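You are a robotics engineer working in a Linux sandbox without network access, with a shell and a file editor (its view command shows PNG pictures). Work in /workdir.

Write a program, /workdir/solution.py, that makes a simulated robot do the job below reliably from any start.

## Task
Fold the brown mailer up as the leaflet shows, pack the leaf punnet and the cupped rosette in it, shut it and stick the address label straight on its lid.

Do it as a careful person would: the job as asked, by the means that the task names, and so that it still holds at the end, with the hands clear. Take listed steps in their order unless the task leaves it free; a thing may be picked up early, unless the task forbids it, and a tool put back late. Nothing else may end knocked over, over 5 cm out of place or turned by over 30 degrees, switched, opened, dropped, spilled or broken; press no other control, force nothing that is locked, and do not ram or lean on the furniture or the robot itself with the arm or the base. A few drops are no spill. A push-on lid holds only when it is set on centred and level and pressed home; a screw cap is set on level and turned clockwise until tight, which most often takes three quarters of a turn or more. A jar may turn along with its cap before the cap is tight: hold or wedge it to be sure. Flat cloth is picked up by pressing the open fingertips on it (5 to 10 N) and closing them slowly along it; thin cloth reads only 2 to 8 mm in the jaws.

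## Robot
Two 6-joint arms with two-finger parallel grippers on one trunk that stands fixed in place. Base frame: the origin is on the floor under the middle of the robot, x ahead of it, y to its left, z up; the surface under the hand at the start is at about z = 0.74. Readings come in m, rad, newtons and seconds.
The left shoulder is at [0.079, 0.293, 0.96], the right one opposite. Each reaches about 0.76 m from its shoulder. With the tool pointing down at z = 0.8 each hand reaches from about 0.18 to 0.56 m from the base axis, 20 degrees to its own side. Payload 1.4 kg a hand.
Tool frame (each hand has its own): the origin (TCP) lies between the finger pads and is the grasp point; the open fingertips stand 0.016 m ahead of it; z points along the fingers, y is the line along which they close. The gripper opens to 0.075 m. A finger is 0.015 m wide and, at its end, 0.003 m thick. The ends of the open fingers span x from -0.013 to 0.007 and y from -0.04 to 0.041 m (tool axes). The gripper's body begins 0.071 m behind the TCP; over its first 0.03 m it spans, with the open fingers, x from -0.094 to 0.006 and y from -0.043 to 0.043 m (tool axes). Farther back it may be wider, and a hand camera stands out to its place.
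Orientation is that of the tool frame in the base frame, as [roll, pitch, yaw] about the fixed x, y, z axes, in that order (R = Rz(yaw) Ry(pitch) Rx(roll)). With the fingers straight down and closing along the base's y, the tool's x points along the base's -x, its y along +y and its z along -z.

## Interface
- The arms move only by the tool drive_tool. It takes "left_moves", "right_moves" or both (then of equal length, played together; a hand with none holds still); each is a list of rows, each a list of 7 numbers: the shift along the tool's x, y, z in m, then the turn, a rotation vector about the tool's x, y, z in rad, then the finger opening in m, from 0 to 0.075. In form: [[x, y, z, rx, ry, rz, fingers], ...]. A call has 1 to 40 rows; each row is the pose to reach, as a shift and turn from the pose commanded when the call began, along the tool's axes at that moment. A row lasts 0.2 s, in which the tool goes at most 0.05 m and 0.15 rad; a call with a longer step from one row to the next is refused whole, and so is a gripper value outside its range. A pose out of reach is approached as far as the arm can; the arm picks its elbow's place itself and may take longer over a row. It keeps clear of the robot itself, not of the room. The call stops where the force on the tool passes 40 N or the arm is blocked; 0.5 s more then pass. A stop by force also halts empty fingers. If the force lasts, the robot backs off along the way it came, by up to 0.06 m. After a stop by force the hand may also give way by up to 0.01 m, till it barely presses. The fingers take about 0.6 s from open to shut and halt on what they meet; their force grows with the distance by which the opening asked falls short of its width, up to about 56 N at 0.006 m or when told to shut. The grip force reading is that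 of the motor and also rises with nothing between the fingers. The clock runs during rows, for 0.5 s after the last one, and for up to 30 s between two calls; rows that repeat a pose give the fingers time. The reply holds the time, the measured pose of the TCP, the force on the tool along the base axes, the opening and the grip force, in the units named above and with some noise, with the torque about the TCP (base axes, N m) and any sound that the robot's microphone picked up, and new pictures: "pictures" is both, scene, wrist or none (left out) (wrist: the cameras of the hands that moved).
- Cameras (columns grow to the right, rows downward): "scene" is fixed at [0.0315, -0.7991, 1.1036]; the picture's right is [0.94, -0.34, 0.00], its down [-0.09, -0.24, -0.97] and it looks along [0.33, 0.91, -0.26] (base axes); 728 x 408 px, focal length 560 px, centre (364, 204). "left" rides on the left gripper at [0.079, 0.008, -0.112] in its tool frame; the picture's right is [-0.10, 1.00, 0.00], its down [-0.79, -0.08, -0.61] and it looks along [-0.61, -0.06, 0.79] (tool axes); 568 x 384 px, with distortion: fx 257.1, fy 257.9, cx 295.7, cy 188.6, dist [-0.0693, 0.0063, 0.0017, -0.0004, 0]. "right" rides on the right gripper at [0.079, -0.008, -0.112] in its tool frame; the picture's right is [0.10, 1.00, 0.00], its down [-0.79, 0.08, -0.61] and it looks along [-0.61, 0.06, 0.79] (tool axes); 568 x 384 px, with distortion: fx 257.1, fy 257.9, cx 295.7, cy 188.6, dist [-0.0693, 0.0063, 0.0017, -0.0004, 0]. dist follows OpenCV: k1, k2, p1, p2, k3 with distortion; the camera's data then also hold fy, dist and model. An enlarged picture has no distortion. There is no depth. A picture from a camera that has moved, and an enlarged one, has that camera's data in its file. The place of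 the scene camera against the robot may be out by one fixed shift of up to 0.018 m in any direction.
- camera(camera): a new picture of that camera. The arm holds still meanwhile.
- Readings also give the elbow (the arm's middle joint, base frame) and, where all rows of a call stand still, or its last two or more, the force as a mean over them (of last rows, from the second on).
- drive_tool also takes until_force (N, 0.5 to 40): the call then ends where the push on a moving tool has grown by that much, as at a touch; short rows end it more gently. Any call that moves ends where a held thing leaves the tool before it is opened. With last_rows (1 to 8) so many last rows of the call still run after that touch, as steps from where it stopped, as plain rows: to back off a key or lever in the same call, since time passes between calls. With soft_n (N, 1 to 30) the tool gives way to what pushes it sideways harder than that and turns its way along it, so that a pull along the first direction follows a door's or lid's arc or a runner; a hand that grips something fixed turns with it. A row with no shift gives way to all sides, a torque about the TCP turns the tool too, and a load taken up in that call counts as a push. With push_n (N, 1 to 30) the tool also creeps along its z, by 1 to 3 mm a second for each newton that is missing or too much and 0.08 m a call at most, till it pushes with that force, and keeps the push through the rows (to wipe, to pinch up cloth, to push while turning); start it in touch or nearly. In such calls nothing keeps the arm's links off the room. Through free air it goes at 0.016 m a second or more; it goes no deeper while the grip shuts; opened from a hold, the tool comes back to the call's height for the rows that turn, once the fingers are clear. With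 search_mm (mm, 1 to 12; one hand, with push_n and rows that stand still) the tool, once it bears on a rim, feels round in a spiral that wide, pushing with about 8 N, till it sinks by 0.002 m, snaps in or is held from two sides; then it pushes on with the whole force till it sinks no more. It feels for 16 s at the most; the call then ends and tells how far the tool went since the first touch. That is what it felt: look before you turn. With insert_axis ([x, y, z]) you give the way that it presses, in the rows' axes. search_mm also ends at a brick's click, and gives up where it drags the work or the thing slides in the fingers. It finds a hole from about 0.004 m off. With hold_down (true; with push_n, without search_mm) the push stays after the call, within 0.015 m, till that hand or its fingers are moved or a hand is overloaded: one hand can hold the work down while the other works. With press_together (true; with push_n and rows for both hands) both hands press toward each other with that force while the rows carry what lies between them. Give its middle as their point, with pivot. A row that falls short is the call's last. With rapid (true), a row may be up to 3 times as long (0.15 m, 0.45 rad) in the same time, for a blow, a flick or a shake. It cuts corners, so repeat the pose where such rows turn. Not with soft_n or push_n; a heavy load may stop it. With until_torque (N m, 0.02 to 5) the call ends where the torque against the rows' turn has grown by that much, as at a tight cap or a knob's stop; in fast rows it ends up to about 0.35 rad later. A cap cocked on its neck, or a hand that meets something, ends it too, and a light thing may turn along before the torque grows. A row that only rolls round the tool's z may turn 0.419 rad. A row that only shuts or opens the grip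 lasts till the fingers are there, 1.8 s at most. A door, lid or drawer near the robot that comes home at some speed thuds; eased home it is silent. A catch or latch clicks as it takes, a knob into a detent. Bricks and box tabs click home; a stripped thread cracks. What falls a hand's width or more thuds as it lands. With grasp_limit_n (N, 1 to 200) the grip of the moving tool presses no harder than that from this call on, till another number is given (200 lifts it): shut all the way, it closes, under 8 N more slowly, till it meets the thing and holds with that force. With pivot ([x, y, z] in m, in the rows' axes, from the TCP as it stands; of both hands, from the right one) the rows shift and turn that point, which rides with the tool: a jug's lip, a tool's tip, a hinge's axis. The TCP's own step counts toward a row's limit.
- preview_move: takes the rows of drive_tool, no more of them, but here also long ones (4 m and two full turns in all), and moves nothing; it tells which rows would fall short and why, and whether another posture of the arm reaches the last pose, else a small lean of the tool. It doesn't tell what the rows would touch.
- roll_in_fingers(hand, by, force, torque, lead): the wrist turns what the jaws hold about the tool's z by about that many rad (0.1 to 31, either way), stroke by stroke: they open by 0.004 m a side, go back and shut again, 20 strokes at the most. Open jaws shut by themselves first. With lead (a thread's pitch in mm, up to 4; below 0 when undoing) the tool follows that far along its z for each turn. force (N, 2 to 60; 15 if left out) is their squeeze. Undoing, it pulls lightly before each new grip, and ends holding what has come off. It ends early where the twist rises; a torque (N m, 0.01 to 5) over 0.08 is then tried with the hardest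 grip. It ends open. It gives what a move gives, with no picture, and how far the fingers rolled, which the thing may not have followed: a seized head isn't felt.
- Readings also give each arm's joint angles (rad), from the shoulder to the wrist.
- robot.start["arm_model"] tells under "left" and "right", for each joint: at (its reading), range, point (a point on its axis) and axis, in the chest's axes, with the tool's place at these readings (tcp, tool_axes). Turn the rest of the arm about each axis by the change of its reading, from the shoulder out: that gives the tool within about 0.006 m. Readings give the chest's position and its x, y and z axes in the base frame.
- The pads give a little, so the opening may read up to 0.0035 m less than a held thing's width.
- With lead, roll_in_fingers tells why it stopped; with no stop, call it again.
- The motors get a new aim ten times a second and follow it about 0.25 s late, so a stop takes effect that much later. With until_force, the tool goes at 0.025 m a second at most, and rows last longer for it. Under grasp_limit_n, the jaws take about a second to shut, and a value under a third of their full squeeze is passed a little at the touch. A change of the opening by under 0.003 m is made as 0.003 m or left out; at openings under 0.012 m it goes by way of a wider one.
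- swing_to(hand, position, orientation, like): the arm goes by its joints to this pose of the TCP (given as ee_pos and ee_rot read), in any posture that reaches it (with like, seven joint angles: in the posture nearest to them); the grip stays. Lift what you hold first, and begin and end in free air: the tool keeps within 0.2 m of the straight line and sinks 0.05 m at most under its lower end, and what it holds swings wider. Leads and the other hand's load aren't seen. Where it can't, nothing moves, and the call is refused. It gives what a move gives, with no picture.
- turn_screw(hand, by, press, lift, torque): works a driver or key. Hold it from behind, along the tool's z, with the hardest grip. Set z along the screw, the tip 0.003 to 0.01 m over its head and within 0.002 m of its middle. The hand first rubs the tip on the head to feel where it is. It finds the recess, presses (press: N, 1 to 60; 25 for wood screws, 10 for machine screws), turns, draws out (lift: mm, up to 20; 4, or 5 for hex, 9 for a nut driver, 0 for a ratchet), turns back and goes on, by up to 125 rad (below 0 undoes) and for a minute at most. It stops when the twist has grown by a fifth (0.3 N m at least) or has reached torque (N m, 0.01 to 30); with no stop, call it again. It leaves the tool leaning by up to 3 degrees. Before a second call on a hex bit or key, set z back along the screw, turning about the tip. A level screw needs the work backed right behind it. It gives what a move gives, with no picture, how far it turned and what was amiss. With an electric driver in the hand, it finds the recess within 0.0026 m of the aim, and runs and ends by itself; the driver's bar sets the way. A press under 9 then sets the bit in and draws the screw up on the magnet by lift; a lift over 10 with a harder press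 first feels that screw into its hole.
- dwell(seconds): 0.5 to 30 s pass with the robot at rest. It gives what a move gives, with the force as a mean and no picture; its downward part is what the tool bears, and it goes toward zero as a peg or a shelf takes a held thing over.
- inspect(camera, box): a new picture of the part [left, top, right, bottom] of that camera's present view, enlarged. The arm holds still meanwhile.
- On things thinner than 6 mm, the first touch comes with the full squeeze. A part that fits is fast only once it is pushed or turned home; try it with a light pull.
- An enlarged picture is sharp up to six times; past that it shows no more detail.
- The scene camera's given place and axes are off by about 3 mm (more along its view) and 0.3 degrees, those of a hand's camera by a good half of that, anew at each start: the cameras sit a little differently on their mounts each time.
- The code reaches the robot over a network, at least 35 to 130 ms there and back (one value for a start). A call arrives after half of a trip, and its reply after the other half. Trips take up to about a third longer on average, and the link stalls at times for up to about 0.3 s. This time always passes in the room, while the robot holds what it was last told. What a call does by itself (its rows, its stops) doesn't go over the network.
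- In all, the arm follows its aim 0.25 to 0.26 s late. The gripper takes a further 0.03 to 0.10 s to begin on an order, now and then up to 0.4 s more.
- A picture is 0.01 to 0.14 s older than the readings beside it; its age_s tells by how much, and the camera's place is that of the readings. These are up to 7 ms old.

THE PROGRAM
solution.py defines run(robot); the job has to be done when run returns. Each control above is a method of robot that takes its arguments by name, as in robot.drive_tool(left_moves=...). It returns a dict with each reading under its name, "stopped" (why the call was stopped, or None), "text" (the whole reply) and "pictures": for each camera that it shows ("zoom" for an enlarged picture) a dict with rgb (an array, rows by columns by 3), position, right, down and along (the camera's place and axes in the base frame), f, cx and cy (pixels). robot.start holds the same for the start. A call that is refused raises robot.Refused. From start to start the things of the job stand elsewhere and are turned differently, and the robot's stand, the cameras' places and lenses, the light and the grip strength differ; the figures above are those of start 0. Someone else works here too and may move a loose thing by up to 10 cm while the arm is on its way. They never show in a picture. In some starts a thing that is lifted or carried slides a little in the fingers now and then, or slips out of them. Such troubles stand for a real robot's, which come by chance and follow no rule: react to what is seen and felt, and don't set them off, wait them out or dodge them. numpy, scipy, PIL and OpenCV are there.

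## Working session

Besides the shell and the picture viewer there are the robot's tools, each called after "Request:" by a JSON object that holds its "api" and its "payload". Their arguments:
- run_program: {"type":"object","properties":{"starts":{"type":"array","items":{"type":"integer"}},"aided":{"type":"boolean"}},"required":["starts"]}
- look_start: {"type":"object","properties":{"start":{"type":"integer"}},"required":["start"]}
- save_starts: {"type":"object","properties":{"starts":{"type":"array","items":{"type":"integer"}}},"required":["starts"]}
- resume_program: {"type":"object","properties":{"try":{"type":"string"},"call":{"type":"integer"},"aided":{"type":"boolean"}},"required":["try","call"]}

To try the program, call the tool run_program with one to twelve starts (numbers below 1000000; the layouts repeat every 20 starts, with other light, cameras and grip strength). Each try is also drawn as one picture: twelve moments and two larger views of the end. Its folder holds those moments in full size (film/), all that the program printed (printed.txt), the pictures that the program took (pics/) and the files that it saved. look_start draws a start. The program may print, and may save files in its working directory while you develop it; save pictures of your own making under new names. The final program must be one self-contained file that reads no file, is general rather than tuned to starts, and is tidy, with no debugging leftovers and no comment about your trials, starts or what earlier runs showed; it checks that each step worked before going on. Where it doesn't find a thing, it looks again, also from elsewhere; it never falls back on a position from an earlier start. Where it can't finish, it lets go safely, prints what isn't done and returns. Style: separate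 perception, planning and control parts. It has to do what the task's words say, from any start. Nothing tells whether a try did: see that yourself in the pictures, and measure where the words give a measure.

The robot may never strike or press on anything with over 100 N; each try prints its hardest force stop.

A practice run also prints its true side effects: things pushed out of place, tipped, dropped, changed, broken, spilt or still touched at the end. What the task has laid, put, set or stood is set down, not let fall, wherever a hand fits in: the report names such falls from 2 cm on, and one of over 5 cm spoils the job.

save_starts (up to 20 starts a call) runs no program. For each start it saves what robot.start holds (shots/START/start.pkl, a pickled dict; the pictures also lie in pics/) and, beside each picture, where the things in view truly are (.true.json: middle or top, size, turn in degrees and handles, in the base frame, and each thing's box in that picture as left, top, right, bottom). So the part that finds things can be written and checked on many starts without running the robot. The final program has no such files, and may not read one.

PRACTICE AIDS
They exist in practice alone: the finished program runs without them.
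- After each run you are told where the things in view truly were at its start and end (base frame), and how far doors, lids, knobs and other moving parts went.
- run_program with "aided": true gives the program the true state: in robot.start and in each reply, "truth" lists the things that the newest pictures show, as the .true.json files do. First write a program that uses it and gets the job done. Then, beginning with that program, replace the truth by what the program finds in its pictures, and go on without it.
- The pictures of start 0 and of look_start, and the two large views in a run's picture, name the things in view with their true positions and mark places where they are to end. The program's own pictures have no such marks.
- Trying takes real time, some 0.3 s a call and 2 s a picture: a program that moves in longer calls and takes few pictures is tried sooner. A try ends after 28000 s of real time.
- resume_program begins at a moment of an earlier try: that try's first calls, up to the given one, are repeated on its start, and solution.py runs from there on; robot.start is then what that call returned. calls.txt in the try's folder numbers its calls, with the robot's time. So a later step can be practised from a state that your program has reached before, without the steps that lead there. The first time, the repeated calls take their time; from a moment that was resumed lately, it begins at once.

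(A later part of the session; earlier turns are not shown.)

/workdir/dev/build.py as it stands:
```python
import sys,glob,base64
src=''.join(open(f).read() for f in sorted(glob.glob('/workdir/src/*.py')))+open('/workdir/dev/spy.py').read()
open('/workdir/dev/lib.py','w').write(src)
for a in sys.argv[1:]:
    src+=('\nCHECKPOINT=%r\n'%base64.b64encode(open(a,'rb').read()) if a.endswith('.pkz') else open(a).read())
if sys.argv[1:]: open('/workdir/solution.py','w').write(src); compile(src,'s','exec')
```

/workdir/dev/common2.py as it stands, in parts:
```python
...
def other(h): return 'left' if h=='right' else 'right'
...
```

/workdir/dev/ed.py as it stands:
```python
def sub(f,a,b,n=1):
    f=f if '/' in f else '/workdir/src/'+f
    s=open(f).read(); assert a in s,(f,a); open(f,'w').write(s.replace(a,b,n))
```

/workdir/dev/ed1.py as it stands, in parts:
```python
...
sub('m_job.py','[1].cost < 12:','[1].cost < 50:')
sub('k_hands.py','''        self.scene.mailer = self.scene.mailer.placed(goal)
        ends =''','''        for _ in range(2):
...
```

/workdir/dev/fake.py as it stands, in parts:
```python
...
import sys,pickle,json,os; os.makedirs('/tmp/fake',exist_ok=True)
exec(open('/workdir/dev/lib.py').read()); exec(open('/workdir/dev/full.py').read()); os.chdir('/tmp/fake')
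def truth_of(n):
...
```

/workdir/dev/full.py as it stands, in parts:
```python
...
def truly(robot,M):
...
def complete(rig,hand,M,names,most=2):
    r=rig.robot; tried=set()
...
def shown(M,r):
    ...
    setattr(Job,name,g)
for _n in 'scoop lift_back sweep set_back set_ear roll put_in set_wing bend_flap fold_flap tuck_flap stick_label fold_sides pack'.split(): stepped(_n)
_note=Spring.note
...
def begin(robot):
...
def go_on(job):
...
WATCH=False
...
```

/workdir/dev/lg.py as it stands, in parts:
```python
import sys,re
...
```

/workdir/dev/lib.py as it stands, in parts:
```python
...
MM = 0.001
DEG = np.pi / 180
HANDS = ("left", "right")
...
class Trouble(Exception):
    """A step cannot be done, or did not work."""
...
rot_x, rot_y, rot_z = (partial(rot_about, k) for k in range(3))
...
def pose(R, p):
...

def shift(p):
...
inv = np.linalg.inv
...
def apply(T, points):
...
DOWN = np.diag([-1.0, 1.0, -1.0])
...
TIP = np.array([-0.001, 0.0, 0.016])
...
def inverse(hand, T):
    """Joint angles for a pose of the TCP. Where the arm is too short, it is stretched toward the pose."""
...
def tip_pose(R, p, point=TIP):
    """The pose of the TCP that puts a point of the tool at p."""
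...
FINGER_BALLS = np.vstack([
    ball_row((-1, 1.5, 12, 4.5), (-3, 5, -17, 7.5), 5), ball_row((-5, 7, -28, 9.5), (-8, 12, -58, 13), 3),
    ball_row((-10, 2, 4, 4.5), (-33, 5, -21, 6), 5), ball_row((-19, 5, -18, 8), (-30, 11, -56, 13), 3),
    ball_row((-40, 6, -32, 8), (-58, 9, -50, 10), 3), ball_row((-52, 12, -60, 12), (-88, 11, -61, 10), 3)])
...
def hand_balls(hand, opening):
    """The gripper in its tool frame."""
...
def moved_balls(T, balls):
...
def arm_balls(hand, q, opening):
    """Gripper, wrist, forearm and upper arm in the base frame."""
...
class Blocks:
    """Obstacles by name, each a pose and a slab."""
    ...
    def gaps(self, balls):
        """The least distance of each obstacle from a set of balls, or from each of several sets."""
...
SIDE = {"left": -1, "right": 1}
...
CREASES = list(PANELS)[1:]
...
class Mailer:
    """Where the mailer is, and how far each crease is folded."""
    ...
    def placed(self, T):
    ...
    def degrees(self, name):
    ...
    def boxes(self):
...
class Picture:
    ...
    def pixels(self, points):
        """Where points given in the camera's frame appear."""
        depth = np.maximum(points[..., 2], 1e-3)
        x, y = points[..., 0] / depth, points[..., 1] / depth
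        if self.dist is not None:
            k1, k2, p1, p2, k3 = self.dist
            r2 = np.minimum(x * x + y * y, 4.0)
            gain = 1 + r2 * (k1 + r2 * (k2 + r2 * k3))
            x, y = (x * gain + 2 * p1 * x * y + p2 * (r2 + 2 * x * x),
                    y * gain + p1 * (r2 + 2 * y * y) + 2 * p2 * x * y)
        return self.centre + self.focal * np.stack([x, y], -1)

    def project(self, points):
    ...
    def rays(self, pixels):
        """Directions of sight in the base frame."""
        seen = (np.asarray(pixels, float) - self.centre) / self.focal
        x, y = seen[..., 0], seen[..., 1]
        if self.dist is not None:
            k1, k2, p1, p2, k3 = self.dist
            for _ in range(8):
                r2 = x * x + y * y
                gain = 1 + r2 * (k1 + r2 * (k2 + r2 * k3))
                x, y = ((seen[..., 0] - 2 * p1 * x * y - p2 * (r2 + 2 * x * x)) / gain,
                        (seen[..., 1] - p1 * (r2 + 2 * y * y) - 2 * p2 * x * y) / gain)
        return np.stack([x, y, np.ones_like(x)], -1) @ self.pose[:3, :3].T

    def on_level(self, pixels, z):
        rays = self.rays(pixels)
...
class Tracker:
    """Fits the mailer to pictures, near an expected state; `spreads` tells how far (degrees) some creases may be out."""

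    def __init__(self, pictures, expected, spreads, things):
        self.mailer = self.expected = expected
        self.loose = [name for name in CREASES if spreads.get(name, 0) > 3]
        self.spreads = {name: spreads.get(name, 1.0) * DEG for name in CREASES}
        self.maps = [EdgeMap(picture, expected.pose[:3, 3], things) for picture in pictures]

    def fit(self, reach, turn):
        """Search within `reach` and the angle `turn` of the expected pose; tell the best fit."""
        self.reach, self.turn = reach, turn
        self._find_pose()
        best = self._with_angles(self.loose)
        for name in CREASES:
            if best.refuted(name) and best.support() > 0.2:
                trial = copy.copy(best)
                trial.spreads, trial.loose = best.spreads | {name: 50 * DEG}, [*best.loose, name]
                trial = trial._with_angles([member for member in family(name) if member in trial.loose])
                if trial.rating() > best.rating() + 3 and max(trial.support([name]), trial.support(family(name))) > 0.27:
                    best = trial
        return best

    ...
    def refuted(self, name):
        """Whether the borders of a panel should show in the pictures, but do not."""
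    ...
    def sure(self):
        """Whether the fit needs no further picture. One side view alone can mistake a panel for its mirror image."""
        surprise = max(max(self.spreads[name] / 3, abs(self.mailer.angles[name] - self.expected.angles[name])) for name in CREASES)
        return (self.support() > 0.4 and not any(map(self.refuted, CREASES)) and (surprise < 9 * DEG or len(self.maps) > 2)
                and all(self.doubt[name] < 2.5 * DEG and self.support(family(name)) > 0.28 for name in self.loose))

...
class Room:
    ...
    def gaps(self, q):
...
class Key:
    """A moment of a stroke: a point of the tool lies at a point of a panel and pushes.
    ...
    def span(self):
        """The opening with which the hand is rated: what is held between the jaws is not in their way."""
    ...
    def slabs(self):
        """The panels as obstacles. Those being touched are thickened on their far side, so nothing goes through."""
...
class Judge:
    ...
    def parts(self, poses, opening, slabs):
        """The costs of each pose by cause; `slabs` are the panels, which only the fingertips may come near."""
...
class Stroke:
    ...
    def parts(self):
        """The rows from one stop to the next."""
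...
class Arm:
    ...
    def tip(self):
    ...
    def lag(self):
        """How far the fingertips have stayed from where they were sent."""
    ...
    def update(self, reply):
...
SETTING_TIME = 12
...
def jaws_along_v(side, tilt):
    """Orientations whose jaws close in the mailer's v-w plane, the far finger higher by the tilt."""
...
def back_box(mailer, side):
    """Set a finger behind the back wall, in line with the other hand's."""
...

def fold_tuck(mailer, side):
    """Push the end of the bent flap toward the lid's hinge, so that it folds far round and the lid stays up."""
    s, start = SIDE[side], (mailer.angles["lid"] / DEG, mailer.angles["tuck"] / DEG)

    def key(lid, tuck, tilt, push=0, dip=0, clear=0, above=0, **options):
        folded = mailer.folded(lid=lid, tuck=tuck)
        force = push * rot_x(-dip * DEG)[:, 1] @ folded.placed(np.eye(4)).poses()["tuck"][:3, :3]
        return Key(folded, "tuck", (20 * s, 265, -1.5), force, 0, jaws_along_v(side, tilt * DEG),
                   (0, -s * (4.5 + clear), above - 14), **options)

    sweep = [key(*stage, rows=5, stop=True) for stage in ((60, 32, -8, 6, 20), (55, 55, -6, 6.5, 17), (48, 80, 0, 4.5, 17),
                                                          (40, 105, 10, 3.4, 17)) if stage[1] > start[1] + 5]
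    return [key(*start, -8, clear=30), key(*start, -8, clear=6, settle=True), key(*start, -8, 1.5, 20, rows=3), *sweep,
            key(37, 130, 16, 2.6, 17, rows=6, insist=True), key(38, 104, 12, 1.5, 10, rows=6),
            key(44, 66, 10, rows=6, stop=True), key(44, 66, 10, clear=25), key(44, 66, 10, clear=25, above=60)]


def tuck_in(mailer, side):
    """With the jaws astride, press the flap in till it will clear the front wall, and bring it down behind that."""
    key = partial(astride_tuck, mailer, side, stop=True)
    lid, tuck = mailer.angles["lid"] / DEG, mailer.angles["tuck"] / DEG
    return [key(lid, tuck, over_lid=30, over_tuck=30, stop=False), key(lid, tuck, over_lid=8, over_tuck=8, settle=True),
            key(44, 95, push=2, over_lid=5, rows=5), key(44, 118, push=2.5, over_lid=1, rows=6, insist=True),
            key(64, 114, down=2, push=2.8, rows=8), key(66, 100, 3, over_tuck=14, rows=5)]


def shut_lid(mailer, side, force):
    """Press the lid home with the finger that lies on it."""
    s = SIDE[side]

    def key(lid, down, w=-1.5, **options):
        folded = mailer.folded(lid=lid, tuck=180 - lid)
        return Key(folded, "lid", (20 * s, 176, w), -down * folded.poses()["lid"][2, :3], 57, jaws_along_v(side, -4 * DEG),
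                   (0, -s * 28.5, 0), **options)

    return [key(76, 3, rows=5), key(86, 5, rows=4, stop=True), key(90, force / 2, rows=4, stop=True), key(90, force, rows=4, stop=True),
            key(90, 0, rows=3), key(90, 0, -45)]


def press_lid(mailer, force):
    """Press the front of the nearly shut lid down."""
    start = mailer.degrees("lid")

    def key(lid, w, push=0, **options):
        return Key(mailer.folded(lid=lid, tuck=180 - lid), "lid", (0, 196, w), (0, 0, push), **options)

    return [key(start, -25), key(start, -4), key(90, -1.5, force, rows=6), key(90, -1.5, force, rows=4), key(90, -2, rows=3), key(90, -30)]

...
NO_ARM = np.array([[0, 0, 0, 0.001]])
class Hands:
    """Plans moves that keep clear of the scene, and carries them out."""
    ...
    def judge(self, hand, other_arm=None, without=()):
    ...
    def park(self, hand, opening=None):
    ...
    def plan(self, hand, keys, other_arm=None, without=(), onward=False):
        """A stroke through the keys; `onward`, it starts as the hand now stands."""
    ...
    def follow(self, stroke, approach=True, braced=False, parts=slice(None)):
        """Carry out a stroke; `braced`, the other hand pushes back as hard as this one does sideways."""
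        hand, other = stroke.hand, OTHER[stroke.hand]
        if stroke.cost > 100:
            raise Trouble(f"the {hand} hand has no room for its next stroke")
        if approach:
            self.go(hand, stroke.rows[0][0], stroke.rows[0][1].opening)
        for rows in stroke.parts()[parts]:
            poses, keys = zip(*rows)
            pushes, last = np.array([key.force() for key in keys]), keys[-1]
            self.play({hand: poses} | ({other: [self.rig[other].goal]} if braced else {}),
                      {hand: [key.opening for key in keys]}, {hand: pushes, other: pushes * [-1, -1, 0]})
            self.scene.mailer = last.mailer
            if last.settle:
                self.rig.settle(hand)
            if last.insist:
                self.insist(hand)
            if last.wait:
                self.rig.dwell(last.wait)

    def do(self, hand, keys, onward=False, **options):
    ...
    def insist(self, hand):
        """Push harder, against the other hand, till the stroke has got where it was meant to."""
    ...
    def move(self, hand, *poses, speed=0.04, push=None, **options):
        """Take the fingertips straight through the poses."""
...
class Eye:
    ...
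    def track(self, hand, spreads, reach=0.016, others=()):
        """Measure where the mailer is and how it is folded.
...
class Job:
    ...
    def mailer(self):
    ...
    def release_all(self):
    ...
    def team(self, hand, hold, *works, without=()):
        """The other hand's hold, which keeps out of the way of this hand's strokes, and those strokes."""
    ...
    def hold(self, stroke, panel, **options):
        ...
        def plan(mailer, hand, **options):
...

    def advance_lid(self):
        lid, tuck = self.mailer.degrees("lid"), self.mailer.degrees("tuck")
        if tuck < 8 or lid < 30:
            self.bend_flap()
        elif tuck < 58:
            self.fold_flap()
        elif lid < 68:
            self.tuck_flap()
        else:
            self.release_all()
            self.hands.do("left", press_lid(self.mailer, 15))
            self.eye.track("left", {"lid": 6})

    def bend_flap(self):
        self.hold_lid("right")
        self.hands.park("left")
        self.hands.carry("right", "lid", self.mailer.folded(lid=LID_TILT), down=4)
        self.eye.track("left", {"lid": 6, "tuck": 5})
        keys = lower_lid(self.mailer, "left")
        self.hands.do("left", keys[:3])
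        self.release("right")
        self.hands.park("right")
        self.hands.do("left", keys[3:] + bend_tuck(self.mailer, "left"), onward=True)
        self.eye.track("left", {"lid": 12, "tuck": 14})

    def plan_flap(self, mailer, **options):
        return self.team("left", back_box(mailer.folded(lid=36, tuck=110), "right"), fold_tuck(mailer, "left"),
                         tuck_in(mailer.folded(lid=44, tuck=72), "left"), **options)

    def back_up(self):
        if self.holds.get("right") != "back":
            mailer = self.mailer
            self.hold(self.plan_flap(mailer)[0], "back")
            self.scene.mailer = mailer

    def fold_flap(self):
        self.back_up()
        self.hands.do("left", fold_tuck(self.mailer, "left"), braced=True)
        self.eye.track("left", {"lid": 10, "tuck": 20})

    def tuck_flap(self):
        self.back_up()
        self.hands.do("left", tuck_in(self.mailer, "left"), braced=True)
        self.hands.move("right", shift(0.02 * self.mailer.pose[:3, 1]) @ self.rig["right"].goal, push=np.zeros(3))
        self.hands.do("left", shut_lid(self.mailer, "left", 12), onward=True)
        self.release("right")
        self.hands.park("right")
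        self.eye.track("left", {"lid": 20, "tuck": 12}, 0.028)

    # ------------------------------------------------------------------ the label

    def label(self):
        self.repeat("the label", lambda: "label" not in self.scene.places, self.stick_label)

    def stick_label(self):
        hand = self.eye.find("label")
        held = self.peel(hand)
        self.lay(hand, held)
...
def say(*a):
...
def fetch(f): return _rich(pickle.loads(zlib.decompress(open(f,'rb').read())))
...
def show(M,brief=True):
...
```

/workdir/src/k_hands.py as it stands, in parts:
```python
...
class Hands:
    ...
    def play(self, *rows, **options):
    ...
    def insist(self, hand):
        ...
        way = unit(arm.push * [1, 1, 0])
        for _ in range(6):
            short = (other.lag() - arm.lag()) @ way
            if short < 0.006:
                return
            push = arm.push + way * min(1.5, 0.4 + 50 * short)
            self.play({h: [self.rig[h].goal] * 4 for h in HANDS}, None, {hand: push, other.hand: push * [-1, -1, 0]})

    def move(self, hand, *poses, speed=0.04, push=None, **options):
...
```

```bash
cd /workdir/dev; cp -r ../src ../src_old14; python3 - <<'EOF'
from ed import sub
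s=open('/workdir/src/i_lid.py').read()
a=s.index('def fold_tuck(')
s=s[:a]+'''def tuck_in(mailer, side):
    """Push the end of the bent flap toward the lid's hinge, and dip into the box before it like a shoehorn."""
    s, start = SIDE[side], (mailer.degrees("lid"), mailer.degrees("tuck"))

    def key(lid, tuck, tilt, push=0, dip=0, clear=0, deep=14, **options):
        folded = mailer.folded(lid=lid, tuck=tuck)
        force = push * rot_x(-dip * DEG)[:, 1] @ folded.placed(np.eye(4)).poses()["tuck"][:3, :3]
        return Key(folded, "tuck", (20 * s, 265, -1.5), force, 0, jaws_along_v(side, tilt * DEG),
                   (0, -s * (4.5 + clear), -deep), **options)

    stages = ((60, 32, -8, 6, 20), (55, 55, -6, 6.5, 17), (48, 80, 0, 4.5, 17), (42, 102, 10, 3.4, 17))
    sweep = [key(*stage, rows=5, stop=True) for stage in stages if stage[1] > start[1] + 5]
    return [key(*start, -8, clear=30), key(*start, -8, clear=6, settle=True), key(*start, -8, 1.5, 20, rows=3), *sweep,
            key(42, 122, 16, 2.6, 17, rows=6, insist=True), key(48, 121, 10, 2.6, 25, 2.5, 27, rows=7, stop=True),
            key(48, 118, 8, 0, 0, 2.5, 29, rows=4)]


def press_lid(mailer, side, force):
    """Press the lid down, at first only till its flap is well inside the box."""
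    start = mailer.degrees("lid")

    def key(lid, w, push=0, **options):
        folded = mailer.folded(lid=lid, tuck=max(170 - lid, 90))
        down = -push * folded.poses()["lid"][2, :3]
        return Key(folded, "lid", (32 * SIDE[side], 182, w), (down + push * Z) / 2, **options)

    half = [key(64, -1.5, 3.5, rows=7, stop=True)] * int(start < 64)
    return [key(start, -28), key(start, -6), *half, key(max(start, 80), -1.5, 4, rows=6), key(90, -1.5, force / 2, rows=4, stop=True),
            key(90, -1.5, force, rows=4, wait=SETTING_TIME), key(90, -2, rows=4), key(90, -40)]
'''
open('/workdir/src/i_lid.py','w').write(s)

sub('k_hands.py','''        for rows in stroke.parts()[parts]:
            poses, keys = zip(*rows)
            pushes, last = np.array([key.force() for key in keys]), keys[-1]
''','''        gain = 1
        for rows in stroke.parts()[parts]:
            poses, keys = zip(*rows)
            pushes, last = gain * np.array([key.force() for key in keys]), keys[-1]
''')
sub('k_hands.py','''                self.insist(hand)
''','''                self.insist(hand)
                gain = np.linalg.norm(self.rig[hand].push) / np.linalg.norm(last.push)
''')
s=open('/workdir/src/m_job.py').read()
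a=s.index('    def advance_lid(self):'); b=s.index('    def bend_flap(self):')
s=s[:a]+'''    def advance_lid(self):
        lid, tuck = self.mailer.degrees("lid"), self.mailer.degrees("tuck")
        if tuck < 8 or lid < 30:
            self.bend_flap()
        elif lid + tuck < 160:
            self.tuck_flap()
        else:
            self.release_all()
            self.hands.do("right", press_lid(self.mailer, "right", 16))
            self.eye.track("right", {"lid": 6})

'''+s[b:]
a=s.index('    def plan_flap(self'); b=s.index('    # ------------------------------------------------------------------ the label')
s=s[:a]+'''    def plan_flap(self, mailer, **options):
        return self.team("left", back_box(mailer.folded(lid=36, tuck=110), "right"), tuck_in(mailer, "left"), **options)

    def tuck_flap(self):
        """The left finger guides the flap into the box, while the right one backs the box and then presses the lid."""
        hands, left, before = self.hands, self.rig["left"], self.mailer
        self.hold(self.plan_flap(before)[0], "back")
        self.scene.mailer = before
        hands.do("left", tuck_in(before, "left"), braced=True)
        self.holds = {"left": "tuck"}
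        along = self.mailer.pose[:3, 1]
        self.scene.mailer = self.mailer.placed(shift(along * (along @ left.lag())) @ self.mailer.pose)
        hands.move("right", shift(0.02 * along) @ self.rig["right"].goal)
        pressing = hands.plan("right", press_lid(self.mailer, "right", 14))
        hands.follow(pressing, parts=slice(1))
        hands.move("left", left.goal @ shift(-0.075 * Z))
        self.holds = {}
        hands.park("left")
        hands.follow(pressing, approach=False, parts=slice(1, None))
        self.eye.track("right", {"lid": 6, "tuck": 0}, 0.028, others=[self.mailer.folded(lid=54, tuck=62)])

'''+s[b:]
open('/workdir/src/m_job.py','w').write(s)
sub('d_track.py','''        self.spreads = {name: spreads.get(name, 1.0) * DEG for name in CREASES}
''','''        self.spreads = {name: (spreads.get(name) or 1.0) * DEG for name in CREASES}
        self.free = [name for name in CREASES if spreads.get(name) != 0]
''')
sub('d_track.py','''        for name in CREASES:
            if best.refuted(name)''','''        for name in self.free:
            if best.refuted(name)''')
sub('d_track.py','any(map(self.refuted, CREASES))','any(map(self.refuted, self.free))')
sub('d_track.py','''    """Fits the mailer to pictures, near an expected state; `spreads` tells how far (degrees) some creases may be out."""
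''','''    """Fits the mailer to pictures, near an expected state.

    `spreads` tells by how many degrees some creases may be out; those with 0 are known for certain.
    """
''')
sub('/workdir/dev/full.py','bend_flap fold_flap tuck_flap','bend_flap tuck_flap')
EOF
python3 build.py; cat > q5.py <<'EOF'
import sys
exec(open('/workdir/dev/lib.py').read()); exec(open('/workdir/dev/full.py').read()); say=print
calls,(rig,scene,spring,holds,O,stage,more)=fetch(sys.argv[1])
job=object.__new__(Job); job.rig,job.scene,job.spring,job.holds=rig,scene,spring,holds; job.hands=H=Hands(rig,scene); job.__dict__.update(more)
M=job.mailer; print(show(M))
h,w=job.plan_flap(M); print(h.cost,w.cost)
J=H.judge('left',NO_ARM)
for T,k in w.corners:
    print(apply(inv(M.pose)@T,TIP)*1000, {n:round(float(c[0]),1) for n,c in J.parts(T[None],k.span(),k.slabs()).items() if c[0]>.3})
T,k=w.corners[-1]; balls=arm_balls('left',inverse('left',T),0)
p=H.plan('right',press_lid(k.mailer,'right',14),balls); print(p.cost); J=H.judge('right',balls)
for T,k in p.corners:
    print(apply(inv(M.pose)@T,TIP)*1000, (inv(M.pose)@T)[:3,2],k.force()@M.pose[:3,:3], {n:round(float(c[0]),1) for n,c in J.parts(T[None],k.span(),k.slabs()).items() if c[0]>.3})
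EOF
python3 q5.py ../runs/105_start3/ck_0583.pkz
```

```text
F=90 B=91 L=54 T=11 lt=80 li=100 lw=95 ri=98 rw=92 (408 -4 -0 -93.8)
1.0209278579525043 62.171681271931924
[ -15.24 -118.21  134.06] {}
[-13.9  -94.35 131.38] {}
[-13.91 -88.41 130.57] {}
[-15.26 -99.5   94.99] {}
[-15.26 -91.42  83.78] {}
[-15.26 -74.28  76.26] {}
[-15.26 -53.4   71.34] {}
[-15.26 -33.76  62.06] {}
[-10.86 -37.45  41.36] {'front': 2.2, 'lid': 12.7, 'tuck': 11.2}
[-10.18 -41.08  40.29] {'front': 3.5, 'lid': 16.5, 'tuck': 15.2}
9.00564083588921
[ 32.    13.56 130.02] [-0.75 -0.32 -0.58] [0. 0. 0.] {}
[ 32.    -0.92 113.47] [-0.75 -0.32 -0.58] [0. 0. 0.] {}
[ 32.   -14.96  93.91] [-0.75 -0.32 -0.58] [-0.01 -0.74 -3.33] {'other arm': 1.0}
[ 32.   -21.15  75.31] [-0.53 -0.27 -0.81] [-0.01 -0.31 -3.97] {'other arm': 1.0}
[ 32.   -22.31  63.09] [-0.53 -0.27 -0.81] [-0.01  0.06 -7.  ] {'other arm': 0.5}
[ 32.   -22.31  63.09] [-0.53 -0.27 -0.81] [ -0.03   0.13 -14.  ] {'other arm': 0.5}
[ 32.   -22.31  63.59] [-0.53 -0.27 -0.81] [0. 0. 0.] {'other arm': 0.5}
[ 32.   -22.86 101.59] [-0.75 -0.32 -0.58] [0. 0. 0.] {'other arm': 3.4}
```

```bash
cd /workdir/dev; cat > q6.py <<'EOF'
exec(open('/workdir/dev/lib.py').read())
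M=Mailer(np.eye(4)).folded(front=90,back=90)
def tipv(L,T): return apply(M.folded(lid=L,tuck=T).poses()['tuck'],np.array([0,265,0])*MM)*1000
for lean in (20,32):
  for tilt in (12,16,20,24):
    for v,w in ((-30,48),(-34,48),(-34,53)):
        R=rot_x(tilt*DEG)@rot_y(-lean*DEG)@DOWN
        T=tip_pose(R,np.array([-15,v,w])*MM); B=moved_balls(T,hand_balls('left',0))
        out=[]
        for L in (36,45,54,62):
            for Tk in range(95,150):
                g=Blocks({n:b for n,b in M.folded(lid=L,tuck=Tk).boxes().items() if n=='tuck'}).gaps(B[:48])[0]
                if g>-0.001 and tipv(L,Tk)[1]>v-14: break
            gs=Blocks({n:b for n,b in M.folded(lid=L,tuck=Tk).boxes().items() if n in('tuck','lid','front')}).gaps(B[48:])*1000
            out.append(f'L{L}:T{Tk} rail{gs.min():.0f}')
        print(lean,tilt,v,w,'wall %.0f'%(Blocks({'f':M.boxes()['front']}).gaps(B)[0]*1000),*out)
print(len(FINGER_BALLS))
EOF
python3 q6.py
```

```text
20 12 -30 48 wall 4 L36:T127 rail-2 L45:T130 rail-0 L54:T149 rail12 L62:T149 rail19
20 12 -34 48 wall 1 L36:T123 rail2 L45:T126 rail1 L54:T149 rail11 L62:T149 rail21
20 12 -34 53 wall 3 L36:T123 rail4 L45:T126 rail6 L54:T149 rail16 L62:T149 rail25
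20 16 -30 48 wall 3 L36:T124 rail5 L45:T128 rail2 L54:T149 rail11 L62:T149 rail21
20 16 -34 48 wall -1 L36:T121 rail8 L45:T124 rail4 L54:T125 rail11 L62:T149 rail22
20 16 -34 53 wall 2 L36:T121 rail10 L45:T124 rail9 L54:T125 rail16 L62:T149 rail27
20 20 -30 48 wall 1 L36:T122 rail11 L45:T126 rail6 L54:T128 rail12 L62:T149 rail22
20 20 -34 48 wall -2 L36:T118 rail14 L45:T122 rail9 L54:T124 rail13 L62:T149 rail22
20 20 -34 53 wall 0 L36:T118 rail16 L45:T123 rail13 L54:T124 rail18 L62:T149 rail27
20 24 -30 48 wall -1 L36:T119 rail17 L45:T125 rail11 L54:T128 rail14 L62:T149 rail22
20 24 -34 48 wall -3 L36:T115 rail19 L45:T120 rail14 L54:T124 rail16 L62:T124 rail23
20 24 -34 53 wall -1 L36:T114 rail22 L45:T121 rail17 L54:T124 rail20 L62:T125 rail28
32 12 -30 48 wall 4 L36:T129 rail-5 L45:T133 rail-8 L54:T149 rail5 L62:T149 rail12
32 12 -34 48 wall 0 L36:T125 rail-2 L45:T126 rail-7 L54:T149 rail4 L62:T149 rail14
32 12 -34 53 wall 2 L36:T123 rail-0 L45:T126 rail-2 L54:T149 rail8 L62:T149 rail18
32 16 -30 48 wall 2 L36:T126 rail1 L45:T129 rail-5 L54:T149 rail4 L62:T149 rail14
32 16 -34 48 wall -1 L36:T123 rail4 L45:T124 rail-3 L54:T149 rail4 L62:T149 rail15
32 16 -34 53 wall 1 L36:T121 rail5 L45:T124 rail1 L54:T149 rail9 L62:T149 rail20
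32 20 -30 48 wall 0 L36:T124 rail6 L45:T127 rail-1 L54:T128 rail4 L62:T149 rail15
32 20 -34 48 wall -2 L36:T120 rail9 L45:T123 rail3 L54:T124 rail5 L62:T149 rail15
32 20 -34 53 wall -0 L36:T118 rail11 L45:T123 rail5 L54:T125 rail10 L62:T149 rail20
32 24 -30 48 wall -1 L36:T121 rail11 L45:T125 rail5 L54:T128 rail6 L62:T149 rail15
32 24 -34 48 wall -4 L36:T117 rail14 L45:T121 rail8 L54:T124 rail8 L62:T124 rail15
32 24 -34 53 wall -1 L36:T116 rail16 L45:T121 rail10 L54:T124 rail12 L62:T125 rail20
22
```

```bash
cd /workdir/dev; python3 - <<'EOF'
from ed import sub
sub('i_lid.py','''            key(42, 122, 16, 2.6, 17, rows=6, insist=True), key(48, 121, 10, 2.6, 25, 2.5, 27, rows=7, stop=True),
            key(48, 118, 8, 0, 0, 2.5, 29, rows=4)]''','''            key(41, 122, 16, 2.6, 17, rows=6, insist=True), key(52, 122, 18, 2.6, 30, rows=7, stop=True), key(53, 121, 18, rows=4)]''')
sub('i_lid.py','clear=0, deep=14, ','clear=0, ')
sub('i_lid.py','-deep)','-14)')
EOF
python3 build.py; python3 q5.py ../runs/105_start3/ck_0583.pkz
cat > r2.py <<'EOF'
USE_TRUTH=False
def run(robot):
    global WATCH
    job=begin(robot); WATCH=1; job.tuck_flap(); WATCH=0; go_on(job)
EOF
python3 build.py full.py r2.py ../runs/105_start3/ck_0583.pkz
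```

```text
F=90 B=91 L=54 T=11 lt=80 li=100 lw=95 ri=98 rw=92 (408 -4 -0 -93.8)
0.8130855124121287 5.614851751847773
[ -15.24 -118.21  134.06] {}
[-13.9  -94.35 131.38] {}
[-13.91 -88.41 130.57] {}
[-15.26 -99.5   94.99] {}
[-15.26 -91.42  83.78] {}
[-15.26 -74.28  76.26] {}
[-15.26 -53.4   71.34] {}
[-15.26 -33.51  63.48] {}
[-15.26 -34.36  47.74] {'lid': 0.9, 'tuck': 1.4}
[-15.26 -35.35  46.42] {'lid': 0.9, 'tuck': 1.4}
2.5797731709281297
[ 32.     7.82 126.76] [-0.67 -0.18 -0.72] [0. 0. 0.] {}
[ 32.    -5.17 109.  ] [-0.53 -0.27 -0.81] [0. 0. 0.] {}
[ 32.   -14.96  93.91] [-0.53 -0.27 -0.81] [-0.01 -0.74 -3.33] {}
[ 32.   -21.15  75.31] [-0.53 -0.27 -0.81] [-0.01 -0.31 -3.97] {}
[ 32.   -22.31  63.09] [-0.53 -0.27 -0.81] [-0.01  0.06 -7.  ] {}
[ 32.   -22.31  63.09] [-0.53 -0.27 -0.81] [ -0.03   0.13 -14.  ] {}
[ 32.   -22.31  63.59] [-0.53 -0.27 -0.81] [0. 0. 0.] {}
[ 32.   -22.86 101.59] [-0.53 -0.27 -0.81] [0. 0. 0.] {'other arm': 1.2}
```

Request:
{"api": "resume_program", "payload": {"try": "105_start3", "call": 583, "aided": true}}

```text
start 3: the program crashed; ended at 1700 s after 64 calls; force stops 0; side effects: none; picture: runs/107_start3/film.png
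truly, at the start (base frame, m): brown mailer middle [0.401, -0.031, 0.741], turned -115.0 degrees; leaf punnet middle [0.506, 0.306, 0.76], turned 120.0 degrees; brown mailer inside top [0.405, -0.033, 0.743], turned -115.0 degrees; cupped rosette middle [0.419, 0.256, 0.763], turned 120.0 degrees; address label middle [0.467, -0.353, 0.815], turned -100.0 degrees; brown mailer right front ear middle [0.287, -0.089, 0.741], turned to -0.0 degrees (shut 90.0, open 0.0); brown mailer right outer wall middle [0.352, -0.135, 0.741], turned to -0.0 degrees (shut 90.0, open 0.0); brown mailer right wall top middle [0.337, -0.167, 0.741], turned to -0.0 degrees (shut 90.0, open 0.0); brown mailer right inner wall middle [0.323, -0.198, 0.741], turned to -0.0 degrees (shut 90.0, open 0.0); brown mailer front wall middle [0.329, 0.003, 0.741], turned to 0.0 degrees (shut 90.0, open 0.0); brown mailer right back ear middle [0.43, -0.157, 0.741], turned to 0.0 degrees (shut 90.0, open 0.0); brown mailer back wall middle [0.474, -0.066, 0.741], turned to -0.0 degrees (shut 90.0, open 0.0); brown mailer left front ear middle [0.373, 0.094, 0.741], turned to -0.0 degrees (shut 90.0, open 0.0); brown mailer right lid wing middle [0.505, -0.185, 0.741], turned to 0.0 degrees (shut 90.0, open 0.0); brown mailer left outer wall middle [0.45, 0.073, 0.741], turned to -0.0 degrees (shut 90.0, open 0.0); brown mailer left wall top middle [0.465, 0.104, 0.741], turned to -0.0 degrees (shut 90.0, open 0.0)
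truly, at the end (base frame, m): brown mailer middle [0.432, -0.029, 0.741], turned -117.0 degrees; address label middle [0.467, -0.353, 0.815], turned -100.0 degrees; brown mailer tuck flap middle [0.382, -0.003, 0.851], turned to 50.5 degrees (shut 90.0, open 0.0); brown mailer lid middle [0.44, -0.033, 0.832], turned to 54.2 degrees (shut 90.0, open 0.0); brown mailer left lid wing middle [0.461, 0.036, 0.812], turned to 94.3 degrees (shut 90.0, open 0.0); brown mailer front wall middle [0.389, -0.007, 0.773], turned to 90.8 degrees (shut 90.0, open 0.0); brown mailer right lid wing middle [0.397, -0.091, 0.812], turned to 92.0 degrees (shut 90.0, open 0.0); brown mailer left wall top middle [0.469, 0.043, 0.805], turned to 84.2 degrees (shut 90.0, open 0.0); brown mailer right wall top middle [0.396, -0.1, 0.805], turned to 89.0 degrees (shut 90.0, open 0.0); brown mailer left inner wall middle [0.467, 0.039, 0.775], turned to 95.1 degrees (shut 90.0, open 0.0); brown mailer left outer wall middle [0.47, 0.046, 0.773], turned to 89.6 degrees (shut 90.0, open 0.0); brown mailer right inner wall middle [0.398, -0.097, 0.774], turned to 90.4 degrees (shut 90.0, open 0.0); brown mailer right outer wall middle [0.395, -0.103, 0.773], turned to 89.6 degrees (shut 90.0, open 0.0); brown mailer back wall middle [0.476, -0.051, 0.773], turned to 91.1 degrees (shut 90.0, open 0.0); small brown potting board middle [0.458, 0.289, 0.746], turned 116.0 degrees; label feeder middle [0.513, -0.361, 0.777], turned -100.0 degrees
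truly, parts that move: brown mailer right front ear turns from 90 (shut) to 0 (open) degrees: -0 at the start, -0 to 90 on the way, 90 at the end; brown mailer right outer wall turns from 90 (shut) to 0 (open) degrees: -0 at the start, -0 to 89.6 on the way, 89.6 at the end; brown mailer right wall top turns from 90 (shut) to 0 (open) degrees: -0 at the start, -0 to 89 on the way, 89 at the end; brown mailer right inner wall turns from 90 (shut) to 0 (open) degrees: -0 at the start, -0 to 90.4 on the way, 90.4 at the end; brown mailer front wall turns from 90 (shut) to 0 (open) degrees: 0 at the start, 0 to 91.2 on the way, 90.8 at the end; brown mailer right back ear turns from 90 (shut) to 0 (open) degrees: 0 at the start, 0 to 0 on the way, 0 at the end; brown mailer back wall turns from 90 (shut) to 0 (open) degrees: -0 at the start, -0 to 91.2 on the way, 91.1 at the end; brown mailer left front ear turns from 90 (shut) to 0 (open) degrees: -0 at the start, -0 to 89.4 on the way, 89.4 at the end
Traceback (most recent call last):
  File "solution.py", line 2917, in run
    job=begin(robot); WATCH=1; job.tuck_flap(); WATCH=0; go_on(job)
                               ~~~~~~~~~~~~~^^
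  File "solution.py", line 2875, in g
    try: return f(s,*a)
                ~^^^^^^
  File "solution.py", line 2685, in tuck_flap
    self.eye.track("right", {"lid": 6, "tuck": 0}, 0.028, others=[self.mailer.folded(lid=54, tuck=62)])
    ~~~~~~~~~~~~~~^^^^^^^^^^^^^^^^^^^^^^^^^^^^^^^^^^^^^^^^^^^^^^^^^^^^^^^^^^^^^^^^^^^^^^^^^^^^^^^^^^^^^
  File "solution.py", line 2838, in track
    elif err: raise err
              ^^^^^^^^^
  File "solution.py", line 2828, in track
    try: _track(s,hand,spreads,*a,**k)
         ~~~~~~^^^^^^^^^^^^^^^^^^^^^^^
  File "solution.py", line 2299, in track
    raise Trouble("the mailer is not where it was expected")
<run_path>.Trouble: the mailer is not where it was expected
```

```bash
cd /workdir; cat runs/107_start3/dev.txt | cut -c1-170; python3 dev/lg.py 107_start3 584 650 | grep -v inspect | cut -c1-130
```

```text
#583 tuck_flap  t=1580
  #583 right stroke on back cost 0.8 
     #591 -18,99,-10 / -20,101,-12 lag 2,-3,-2 w0 F=91 B=91 L=54 T=11 lw=94 ri?98 rw=92 (407 -4 0 -93.9)
     #593 -16,93,-6 / -20,101,-4 lag 4,1,-7 w0 F=91 B=91 L=54 T=11 lw=94 ri?98 rw=92 (407 -4 0 -93.8)
  #593 left stroke on tuck cost 5.6 
     #603 -21,262,-5 / -20,265,-2 lag 0,1,2 w0 F=91 B=91 L=54 T=11 lw=94 ri?98 rw=92 (406 -4 0 -93.3)
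     #605 -23,262,-4 / -20,265,-2 lag -0,1,2 w0 F=91 B=90 L=65 T=22 lw=94 ri?98 rw=92 (408 -5 0 -93.2)
     #607 -22,263,-4 / -20,265,-2 lag 1,-6,2 w0 F=91 B=90 L=67 T=29 lw=94 ri?98 rw=92 (410 -6 1 -93.3)
     #609 -23,261,-3 / -20,265,-2 lag -3,-16,-0 w0 F=91 B=90 L=70 T=29 lw=94 ri?98 rw=92 (417 -6 0 -94.9)
     #611 -23,260,-3 / -20,265,-2 lag -6,-29,-9 w0 F=91 B=90 L=75 T=29 lw=94 ri?98 rw=92 (423 -6 0 -97.2)
     #619 -24,262,-2 / -20,265,-2 lag -5,-4,-6 w0 F=91 B=91 L=50 T=105 lw=94 ri?98 rw=92 (420 -6 0 -97.2)
     #621 -22,264,0 / -20,265,-2 lag -3,-4,0 w0 F=91 B=91 L=54 T=104 lw=94 ri?98 rw=92 (420 -6 0 -96.8)
     #623 -20,266,1 / -20,265,-2 lag -1,-4,-2 w0 F=91 B=91 L=56 T=102 lw=94 ri?98 rw=92 (419 -6 0 -96.8)
  #624 right stroke on lid cost 2.7 
     #629 23,214,-4 / 32,182,-1 lag -4,11,3 w0 F=91 B=91 L=72 T=39 lw=94 ri?98 rw=92 (452 -31 0 -111.0)
     #633 25,212,-4 / 32,182,-2 lag 1,-1,8 w0 F=91 B=91 L=86 T=48 lw=94 ri?98 rw=92 (442 -33 5 -112.1) tilt u0 v-6
     #636 25,212,-5 / 32,182,-2 lag 0,-4,7 w0 F=91 B=91 L=87 T=36 lw=94 ri?98 rw=92 (442 -33 7 -112.0) tilt u-0 v-9
     #638 24,217,0 / 32,182,-40 lag -3,-1,4 w0 F=91 B=91 L=65 T=50 lw=94 ri?98 rw=92 (433 -32 0 -117.2)
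  #647 track r5 s=0.16 F=91 B=91 L=54 T=50 lw=94 rw=92 (433 -32 0 -117.3) | -0.4 -21.7 -0.6 14.5° T+12 L-9 rt-3 rfe+6 lt-4 li+5 ri+7 BAD the mailer is not where it was ex
  TROUBLE the mailer is not where it was expected
584 {right: 3} | r 318,-368,1033 F -2,2,-0 w0.0 g39.0
585 {right: 32} | r 487,15,842 F -4,-2,1 w0.0 g39.1
586 {right: 6} | r 469,10,806 F 0,0,1 w0.0 g38.9
587 {right: 2} | r 467,11,809 F -4,-2,0 w0.0 g38.5
588 {right: 2} | r 468,11,814 F -1,0,-1 w0.0 g38.7
589 {right: 2} | r 466,8,805 F 1,0,1 w0.0 g38.9
590 {right: 2} | r 464,11,806 F -5,-2,0 w0.0 g38.8
592 {right: 3} | r 463,4,799 F -3,-1,1 w0.0 g38.6
594 {left: 3} | l 323,40,1004 F -1,-0,0 w0.0 g42.4
595 {left: 12} | l 295,25,889 F -2,1,-0 w0.0 g42.0
596 {left: 2} | l 294,30,890 F -0,-0,-3 w0.0 g42.8
597 {left: 2} | l 295,26,892 F 0,0,-1 w0.0 g42.8
598 {left: 2, right: 2} | l 323,29,885 F -1,0,-1 w0.0 g42.4 | r 463,5,802 F -3,-0,2 w0.0 g38.5
599 {left: 2} | l 320,22,884 F 2,-1,0 w0.0 g41.7
600 {left: 2} | l 314,21,886 F 1,1,-2 w0.0 g42.8
601 {left: 2} | l 319,25,887 F -0,0,-2 w0.0 g42.2
602 {left: 2} | l 322,26,888 F -3,2,0 w0.0 g42.4
604 {left: 8, right: 8} | l 315,24,853 F -6,2,4 w0.0 g42.0 | r 460,8,804 F 1,-0,1 w0.0 g38.2
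606 {left: 5, right: 5} | l 318,24,842 F -7,-1,3 w0.0 g42.3 | r 463,8,804 F 5,-1,0 w0.0 g38.4
608 {left: 5, right: 5} | l 323,26,833 F -4,-1,1 w0.0 g42.0 | r 469,6,804 F 3,-2,0 w0.0 g38.4
610 {left: 5, right: 5} | l 329,29,819 F -4,-2,0 w0.0 g42.2 | r 476,4,804 F 3,-2,-0 w0.0 g38.6
612 {left: 6, right: 6} | l 341,30,806 F -6,1,2 w0.0 g42.3 | r 483,2,805 F 3,-1,0 w0.0 g38.8
613 {left: 4, right: 4} | l 371,24,814 F -6,1,1 w0.0 g41.9 | r 473,4,804 F 4,-0,0 w0.0 g38.3
614 {left: 4, right: 4} | l 372,24,815 F -6,-1,0 w0.0 g42.8 | r 472,5,803 F 4,-2,1 w0.0 g38.4
615 {left: 4, right: 4} | l 372,24,815 F -7,0,1 w0.0 g42.2 | r 471,5,804 F 8,-2,2 w0.0 g38.2
616 {left: 4, right: 4} | l 372,24,815 F -10,1,3 w0.0 g42.6 | r 471,5,804 F 9,-0,2 w0.0 g38.5
617 {left: 4, right: 4} | l 373,24,815 F -9,1,2 w0.0 g42.3 | r 471,5,803 F 8,-1,2 w0.0 g38.1
618 {left: 4, right: 4} | l 373,24,815 F -12,2,2 w0.0 g42.5 | r 470,6,803 F 12,-2,2 w0.0 g38.7
620 {left: 8, right: 8} | l 368,22,804 F -2,2,2 w0.0 g42.1 | r 473,4,804 F 0,-1,0 w0.0 g38.7
622 {left: 4, right: 4} | l 366,21,800 F -0,1,0 w0.0 g42.9 | r 474,4,804 F 0,0,1 w0.0 g38.8
624 {right: 6} | r 484,4,804 F -3,-1,1 w0.0 g39.0
625 {right: 21} | r 408,-40,877 F 1,0,1 w0.0 g38.2
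626 {right: 2} | r 410,-41,879 F 4,0,-1 w0.0 g38.0
627 {right: 2} | r 409,-41,880 F -0,-0,-2 w0.0 g38.5
628 {right: 11} | r 400,-37,851 F 5,0,3 w0.0 g39.2
630 {left: 13} | l 351,49,870 F 1,-2,0 w0.0 g42.1
631 {left: 21} | l 316,374,1038 F -1,-0,1 w0.0 g41.8
632 {right: 10} | r 379,-36,823 F 1,-1,11 w0.0 g38.5
634 {right: 4} | r 377,-36,821 F -4,-2,18 w0.0 g38.5
635 dwell {seconds: 12}
637 {right: 9} | r 380,-33,861 F -1,1,-1 w0.0 g38.5
639 {right: 17} | r 340,-32,972 F 1,0,-1 w0.0 g38.8
642 {right: 12} | r 379,-122,940 F 3,0,1 w0.0 g38.9
644 {right: 20} | r 337,24,911 F -3,-5,-1 w0.0 g38.3
646 {right: 36} | r 351,29,921 F 2,4,-0 w0.0 g38.8
```

```bash
cd /workdir/dev; python3 - <<'EOF'
from ed import sub
sub('k_hands.py','''        gain = 1
''','')
sub('k_hands.py','gain * np.array','np.array')
sub('k_hands.py','''                gain = np.linalg.norm(self.rig[hand].push) / np.linalg.norm(last.push)
''','')
sub('k_hands.py','''        for _ in range(6):
            short = (other.lag() - arm.lag()) @ way
            if short < 0.006:
                return
            push = arm.push + way * min(1.5, 0.4 + 50 * short)
            self.play({h: [self.rig[h].goal] * 4 for h in HANDS}, None, {hand: push, other.hand: push * [-1, -1, 0]})
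''','''        for _ in range(8):
            short = (other.lag() - arm.lag()) @ way
            if short < 0.005:
                return
            push = arm.push + way * min(1.2, 0.3 + 50 * short)
            self.play({h: [self.rig[h].goal] * 4 for h in HANDS}, None, {hand: push, other.hand: push * [-1, -1, 0]})
        raise Trouble(f"the {hand} finger does not get on")
''')
sub('i_lid.py','''    stages = ((60, 32, -8, 6, 20), (55, 55, -6, 6.5, 17), (48, 80, 0, 4.5, 17), (42, 102, 10, 3.4, 17))
    sweep = [key(*stage, rows=5, stop=True) for stage in stages if stage[1] > start[1] + 5]
    return [key(*start, -8, clear=30), key(*start, -8, clear=6, settle=True), key(*start, -8, 1.5, 20, rows=3), *sweep,
            key(41, 122, 16, 2.6, 17, rows=6, insist=True), key(52, 122, 18, 2.6, 30, rows=7, stop=True), key(53, 121, 18, rows=4)]''',
'''    sweep = [key(60, 32, -8, 6, 20, rows=5, stop=True), key(55, 55, -6, 6.5, 17, rows=5, insist=True),
             key(46, 80, 0, 4.5, 14, rows=5, stop=True), key(39, 102, 10, 3.4, 12, rows=5, stop=True)]
    return [key(*start, -8, clear=30), key(*start, -8, clear=6, settle=True), key(*start, -8, 1.5, 20, rows=3),
            *(step for step in sweep if step.mailer.degrees("tuck") > start[1] + 5),
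            key(36, 121, 16, 2.6, 10, rows=6, insist=True), key(53, 122, 18)]''')
sub('m_job.py','''        hands.do("left", tuck_in(before, "left"), braced=True)
        self.holds = {"left": "tuck"}
        along = self.mailer.pose[:3, 1]
        self.scene.mailer = self.mailer.placed(shift(along * (along @ left.lag())) @ self.mailer.pose)
''','''        stroke, along = hands.plan("left", tuck_in(before, "left")), before.pose[:3, 1]
        hands.follow(stroke, braced=True, parts=slice(-1))
        inside, key = stroke.rows[-1]
        hands.move("left", inside, speed=0.02)
        hands.play({hand: [self.rig[hand].goal] * 4 for hand in HANDS}, None, dict.fromkeys(HANDS, np.zeros(3)))
        self.holds = {"left": "tuck"}
        self.scene.mailer = key.mailer.placed(shift(along * (along @ left.lag())) @ before.pose)
''')
EOF
cat > r2.py <<'EOF'
USE_TRUTH=False
_mv=Hands.move
def mv(s,hand,*a,**k):
    _mv(s,hand,*a,**k)
    if WATCH:
        r=s.rig.robot; r.seen={}; complete(s.rig,hand,s.scene.mailer,['tuck']); t=truly(r,s.scene.mailer); say('     mv #%d'%r.calls,hand,apply(inv(t.pose),s.rig[hand].tip())*1000,shown(t,r))
Hands.move=mv
def run(robot):
    global WATCH
    job=begin(robot); WATCH=1
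    try: job.tuck_flap()
    except Trouble: return
    WATCH=0; go_on(job)
EOF
python3 build.py;python3 q5.py ../runs/105_start3/ck_0583.pkz | head -12;  python3 build.py full.py r2.py ../runs/105_start3/ck_0583.pkz
```

```text
F=90 B=91 L=54 T=11 lt=80 li=100 lw=95 ri=98 rw=92 (408 -4 -0 -93.8)
0.8130855124121287 4.897005264770339
[ -15.24 -118.21  134.06] {}
[-13.9  -94.35 131.38] {}
[-13.91 -88.41 130.57] {}
[-15.26 -99.5   94.99] {}
[-15.26 -91.42  83.78] {}
[-15.26 -73.27  80.36] {}
[-15.26 -52.09  76.51] {}
[-15.26 -32.86  70.88] {}
[-15.26 -34.33  46.31] {'lid': 1.6, 'tuck': 2.3}
2.913884563173217
```

Request:
{"api": "resume_program", "payload": {"try": "105_start3", "call": 583, "aided": true}}

```text
start 3: the program ran to its end; ended at 1768 s after 89 calls; force stops 0; side effects: none; picture: runs/108_start3/film.png
truly, at the start (base frame, m): brown mailer middle [0.401, -0.031, 0.741], turned -115.0 degrees; leaf punnet middle [0.506, 0.306, 0.76], turned 120.0 degrees; brown mailer inside top [0.405, -0.033, 0.743], turned -115.0 degrees; cupped rosette middle [0.419, 0.256, 0.763], turned 120.0 degrees; address label middle [0.467, -0.353, 0.815], turned -100.0 degrees; brown mailer right front ear middle [0.287, -0.089, 0.741], turned to -0.0 degrees (shut 90.0, open 0.0); brown mailer right outer wall middle [0.352, -0.135, 0.741], turned to -0.0 degrees (shut 90.0, open 0.0); brown mailer right wall top middle [0.337, -0.167, 0.741], turned to -0.0 degrees (shut 90.0, open 0.0); brown mailer right inner wall middle [0.323, -0.198, 0.741], turned to -0.0 degrees (shut 90.0, open 0.0); brown mailer front wall middle [0.329, 0.003, 0.741], turned to 0.0 degrees (shut 90.0, open 0.0); brown mailer right back ear middle [0.43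, -0.157, 0.741], turned to 0.0 degrees (shut 90.0, open 0.0); brown mailer back wall middle [0.474, -0.066, 0.741], turned to -0.0 degrees (shut 90.0, open 0.0); brown mailer left front ear middle [0.373, 0.094, 0.741], turned to -0.0 degrees (shut 90.0, open 0.0); brown mailer right lid wing middle [0.505, -0.185, 0.741], turned to 0.0 degrees (shut 90.0, open 0.0); brown mailer left outer wall middle [0.45, 0.073, 0.741], turned to -0.0 degrees (shut 90.0, open 0.0); brown mailer left wall top middle [0.465, 0.104, 0.741], turned to -0.0 degrees (shut 90.0, open 0.0)
truly, at the end (base frame, m): brown mailer middle [0.408, -0.005, 0.741], turned -100.0 degrees; address label middle [0.405, -0.03, 0.804], turned -100.0 degrees; label feeder middle [0.513, -0.361, 0.777], turned -100.0 degrees; small brown potting board middle [0.458, 0.289, 0.746], turned 116.0 degrees; brown mailer right wall top middle [0.395, -0.084, 0.805], turned to 89.0 degrees (shut 90.0, open 0.0); brown mailer right outer wall middle [0.394, -0.088, 0.773], turned to 89.6 degrees (shut 90.0, open 0.0); brown mailer left wall top middle [0.422, 0.074, 0.805], turned to 84.2 degrees (shut 90.0, open 0.0); brown mailer left outer wall middle [0.422, 0.077, 0.773], turned to 89.6 degrees (shut 90.0, open 0.0); brown mailer left inner wall middle [0.421, 0.07, 0.775], turned to 95.1 degrees (shut 90.0, open 0.0); brown mailer left lid wing middle [0.422, 0.064, 0.779], turned to 94.3 degrees (shut 90.0, open 0.0); brown mailer lid middle [0.409, -0.005, 0.802], turned to 91.5 degrees (shut 90.0, open 0.0)
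truly, parts that move: brown mailer right front ear turns from 90 (shut) to 0 (open) degrees: -0 at the start, -0 to 89.7 on the way, 89.7 at the end; brown mailer right outer wall turns from 90 (shut) to 0 (open) degrees: -0 at the start, -0 to 89.6 on the way, 89.6 at the end; brown mailer right wall top turns from 90 (shut) to 0 (open) degrees: -0 at the start, -0 to 89 on the way, 89 at the end; brown mailer right inner wall turns from 90 (shut) to 0 (open) degrees: -0 at the start, -0 to 90.4 on the way, 90.4 at the end; brown mailer front wall turns from 90 (shut) to 0 (open) degrees: 0 at the start, 0 to 90.8 on the way, 89.2 at the end; brown mailer right back ear turns from 90 (shut) to 0 (open) degrees: 0 at the start, 0 to 0 on the way, 0 at the end; brown mailer back wall turns from 90 (shut) to 0 (open) degrees: -0 at the start, -0 to 91.3 on the way, 91.2 at the end; brown mailer left front ear turns from 90 (shut) to 0 (open) degrees: -0 at the start, -0 to -0 on the way, -0 at the end
done sticking the label on
```

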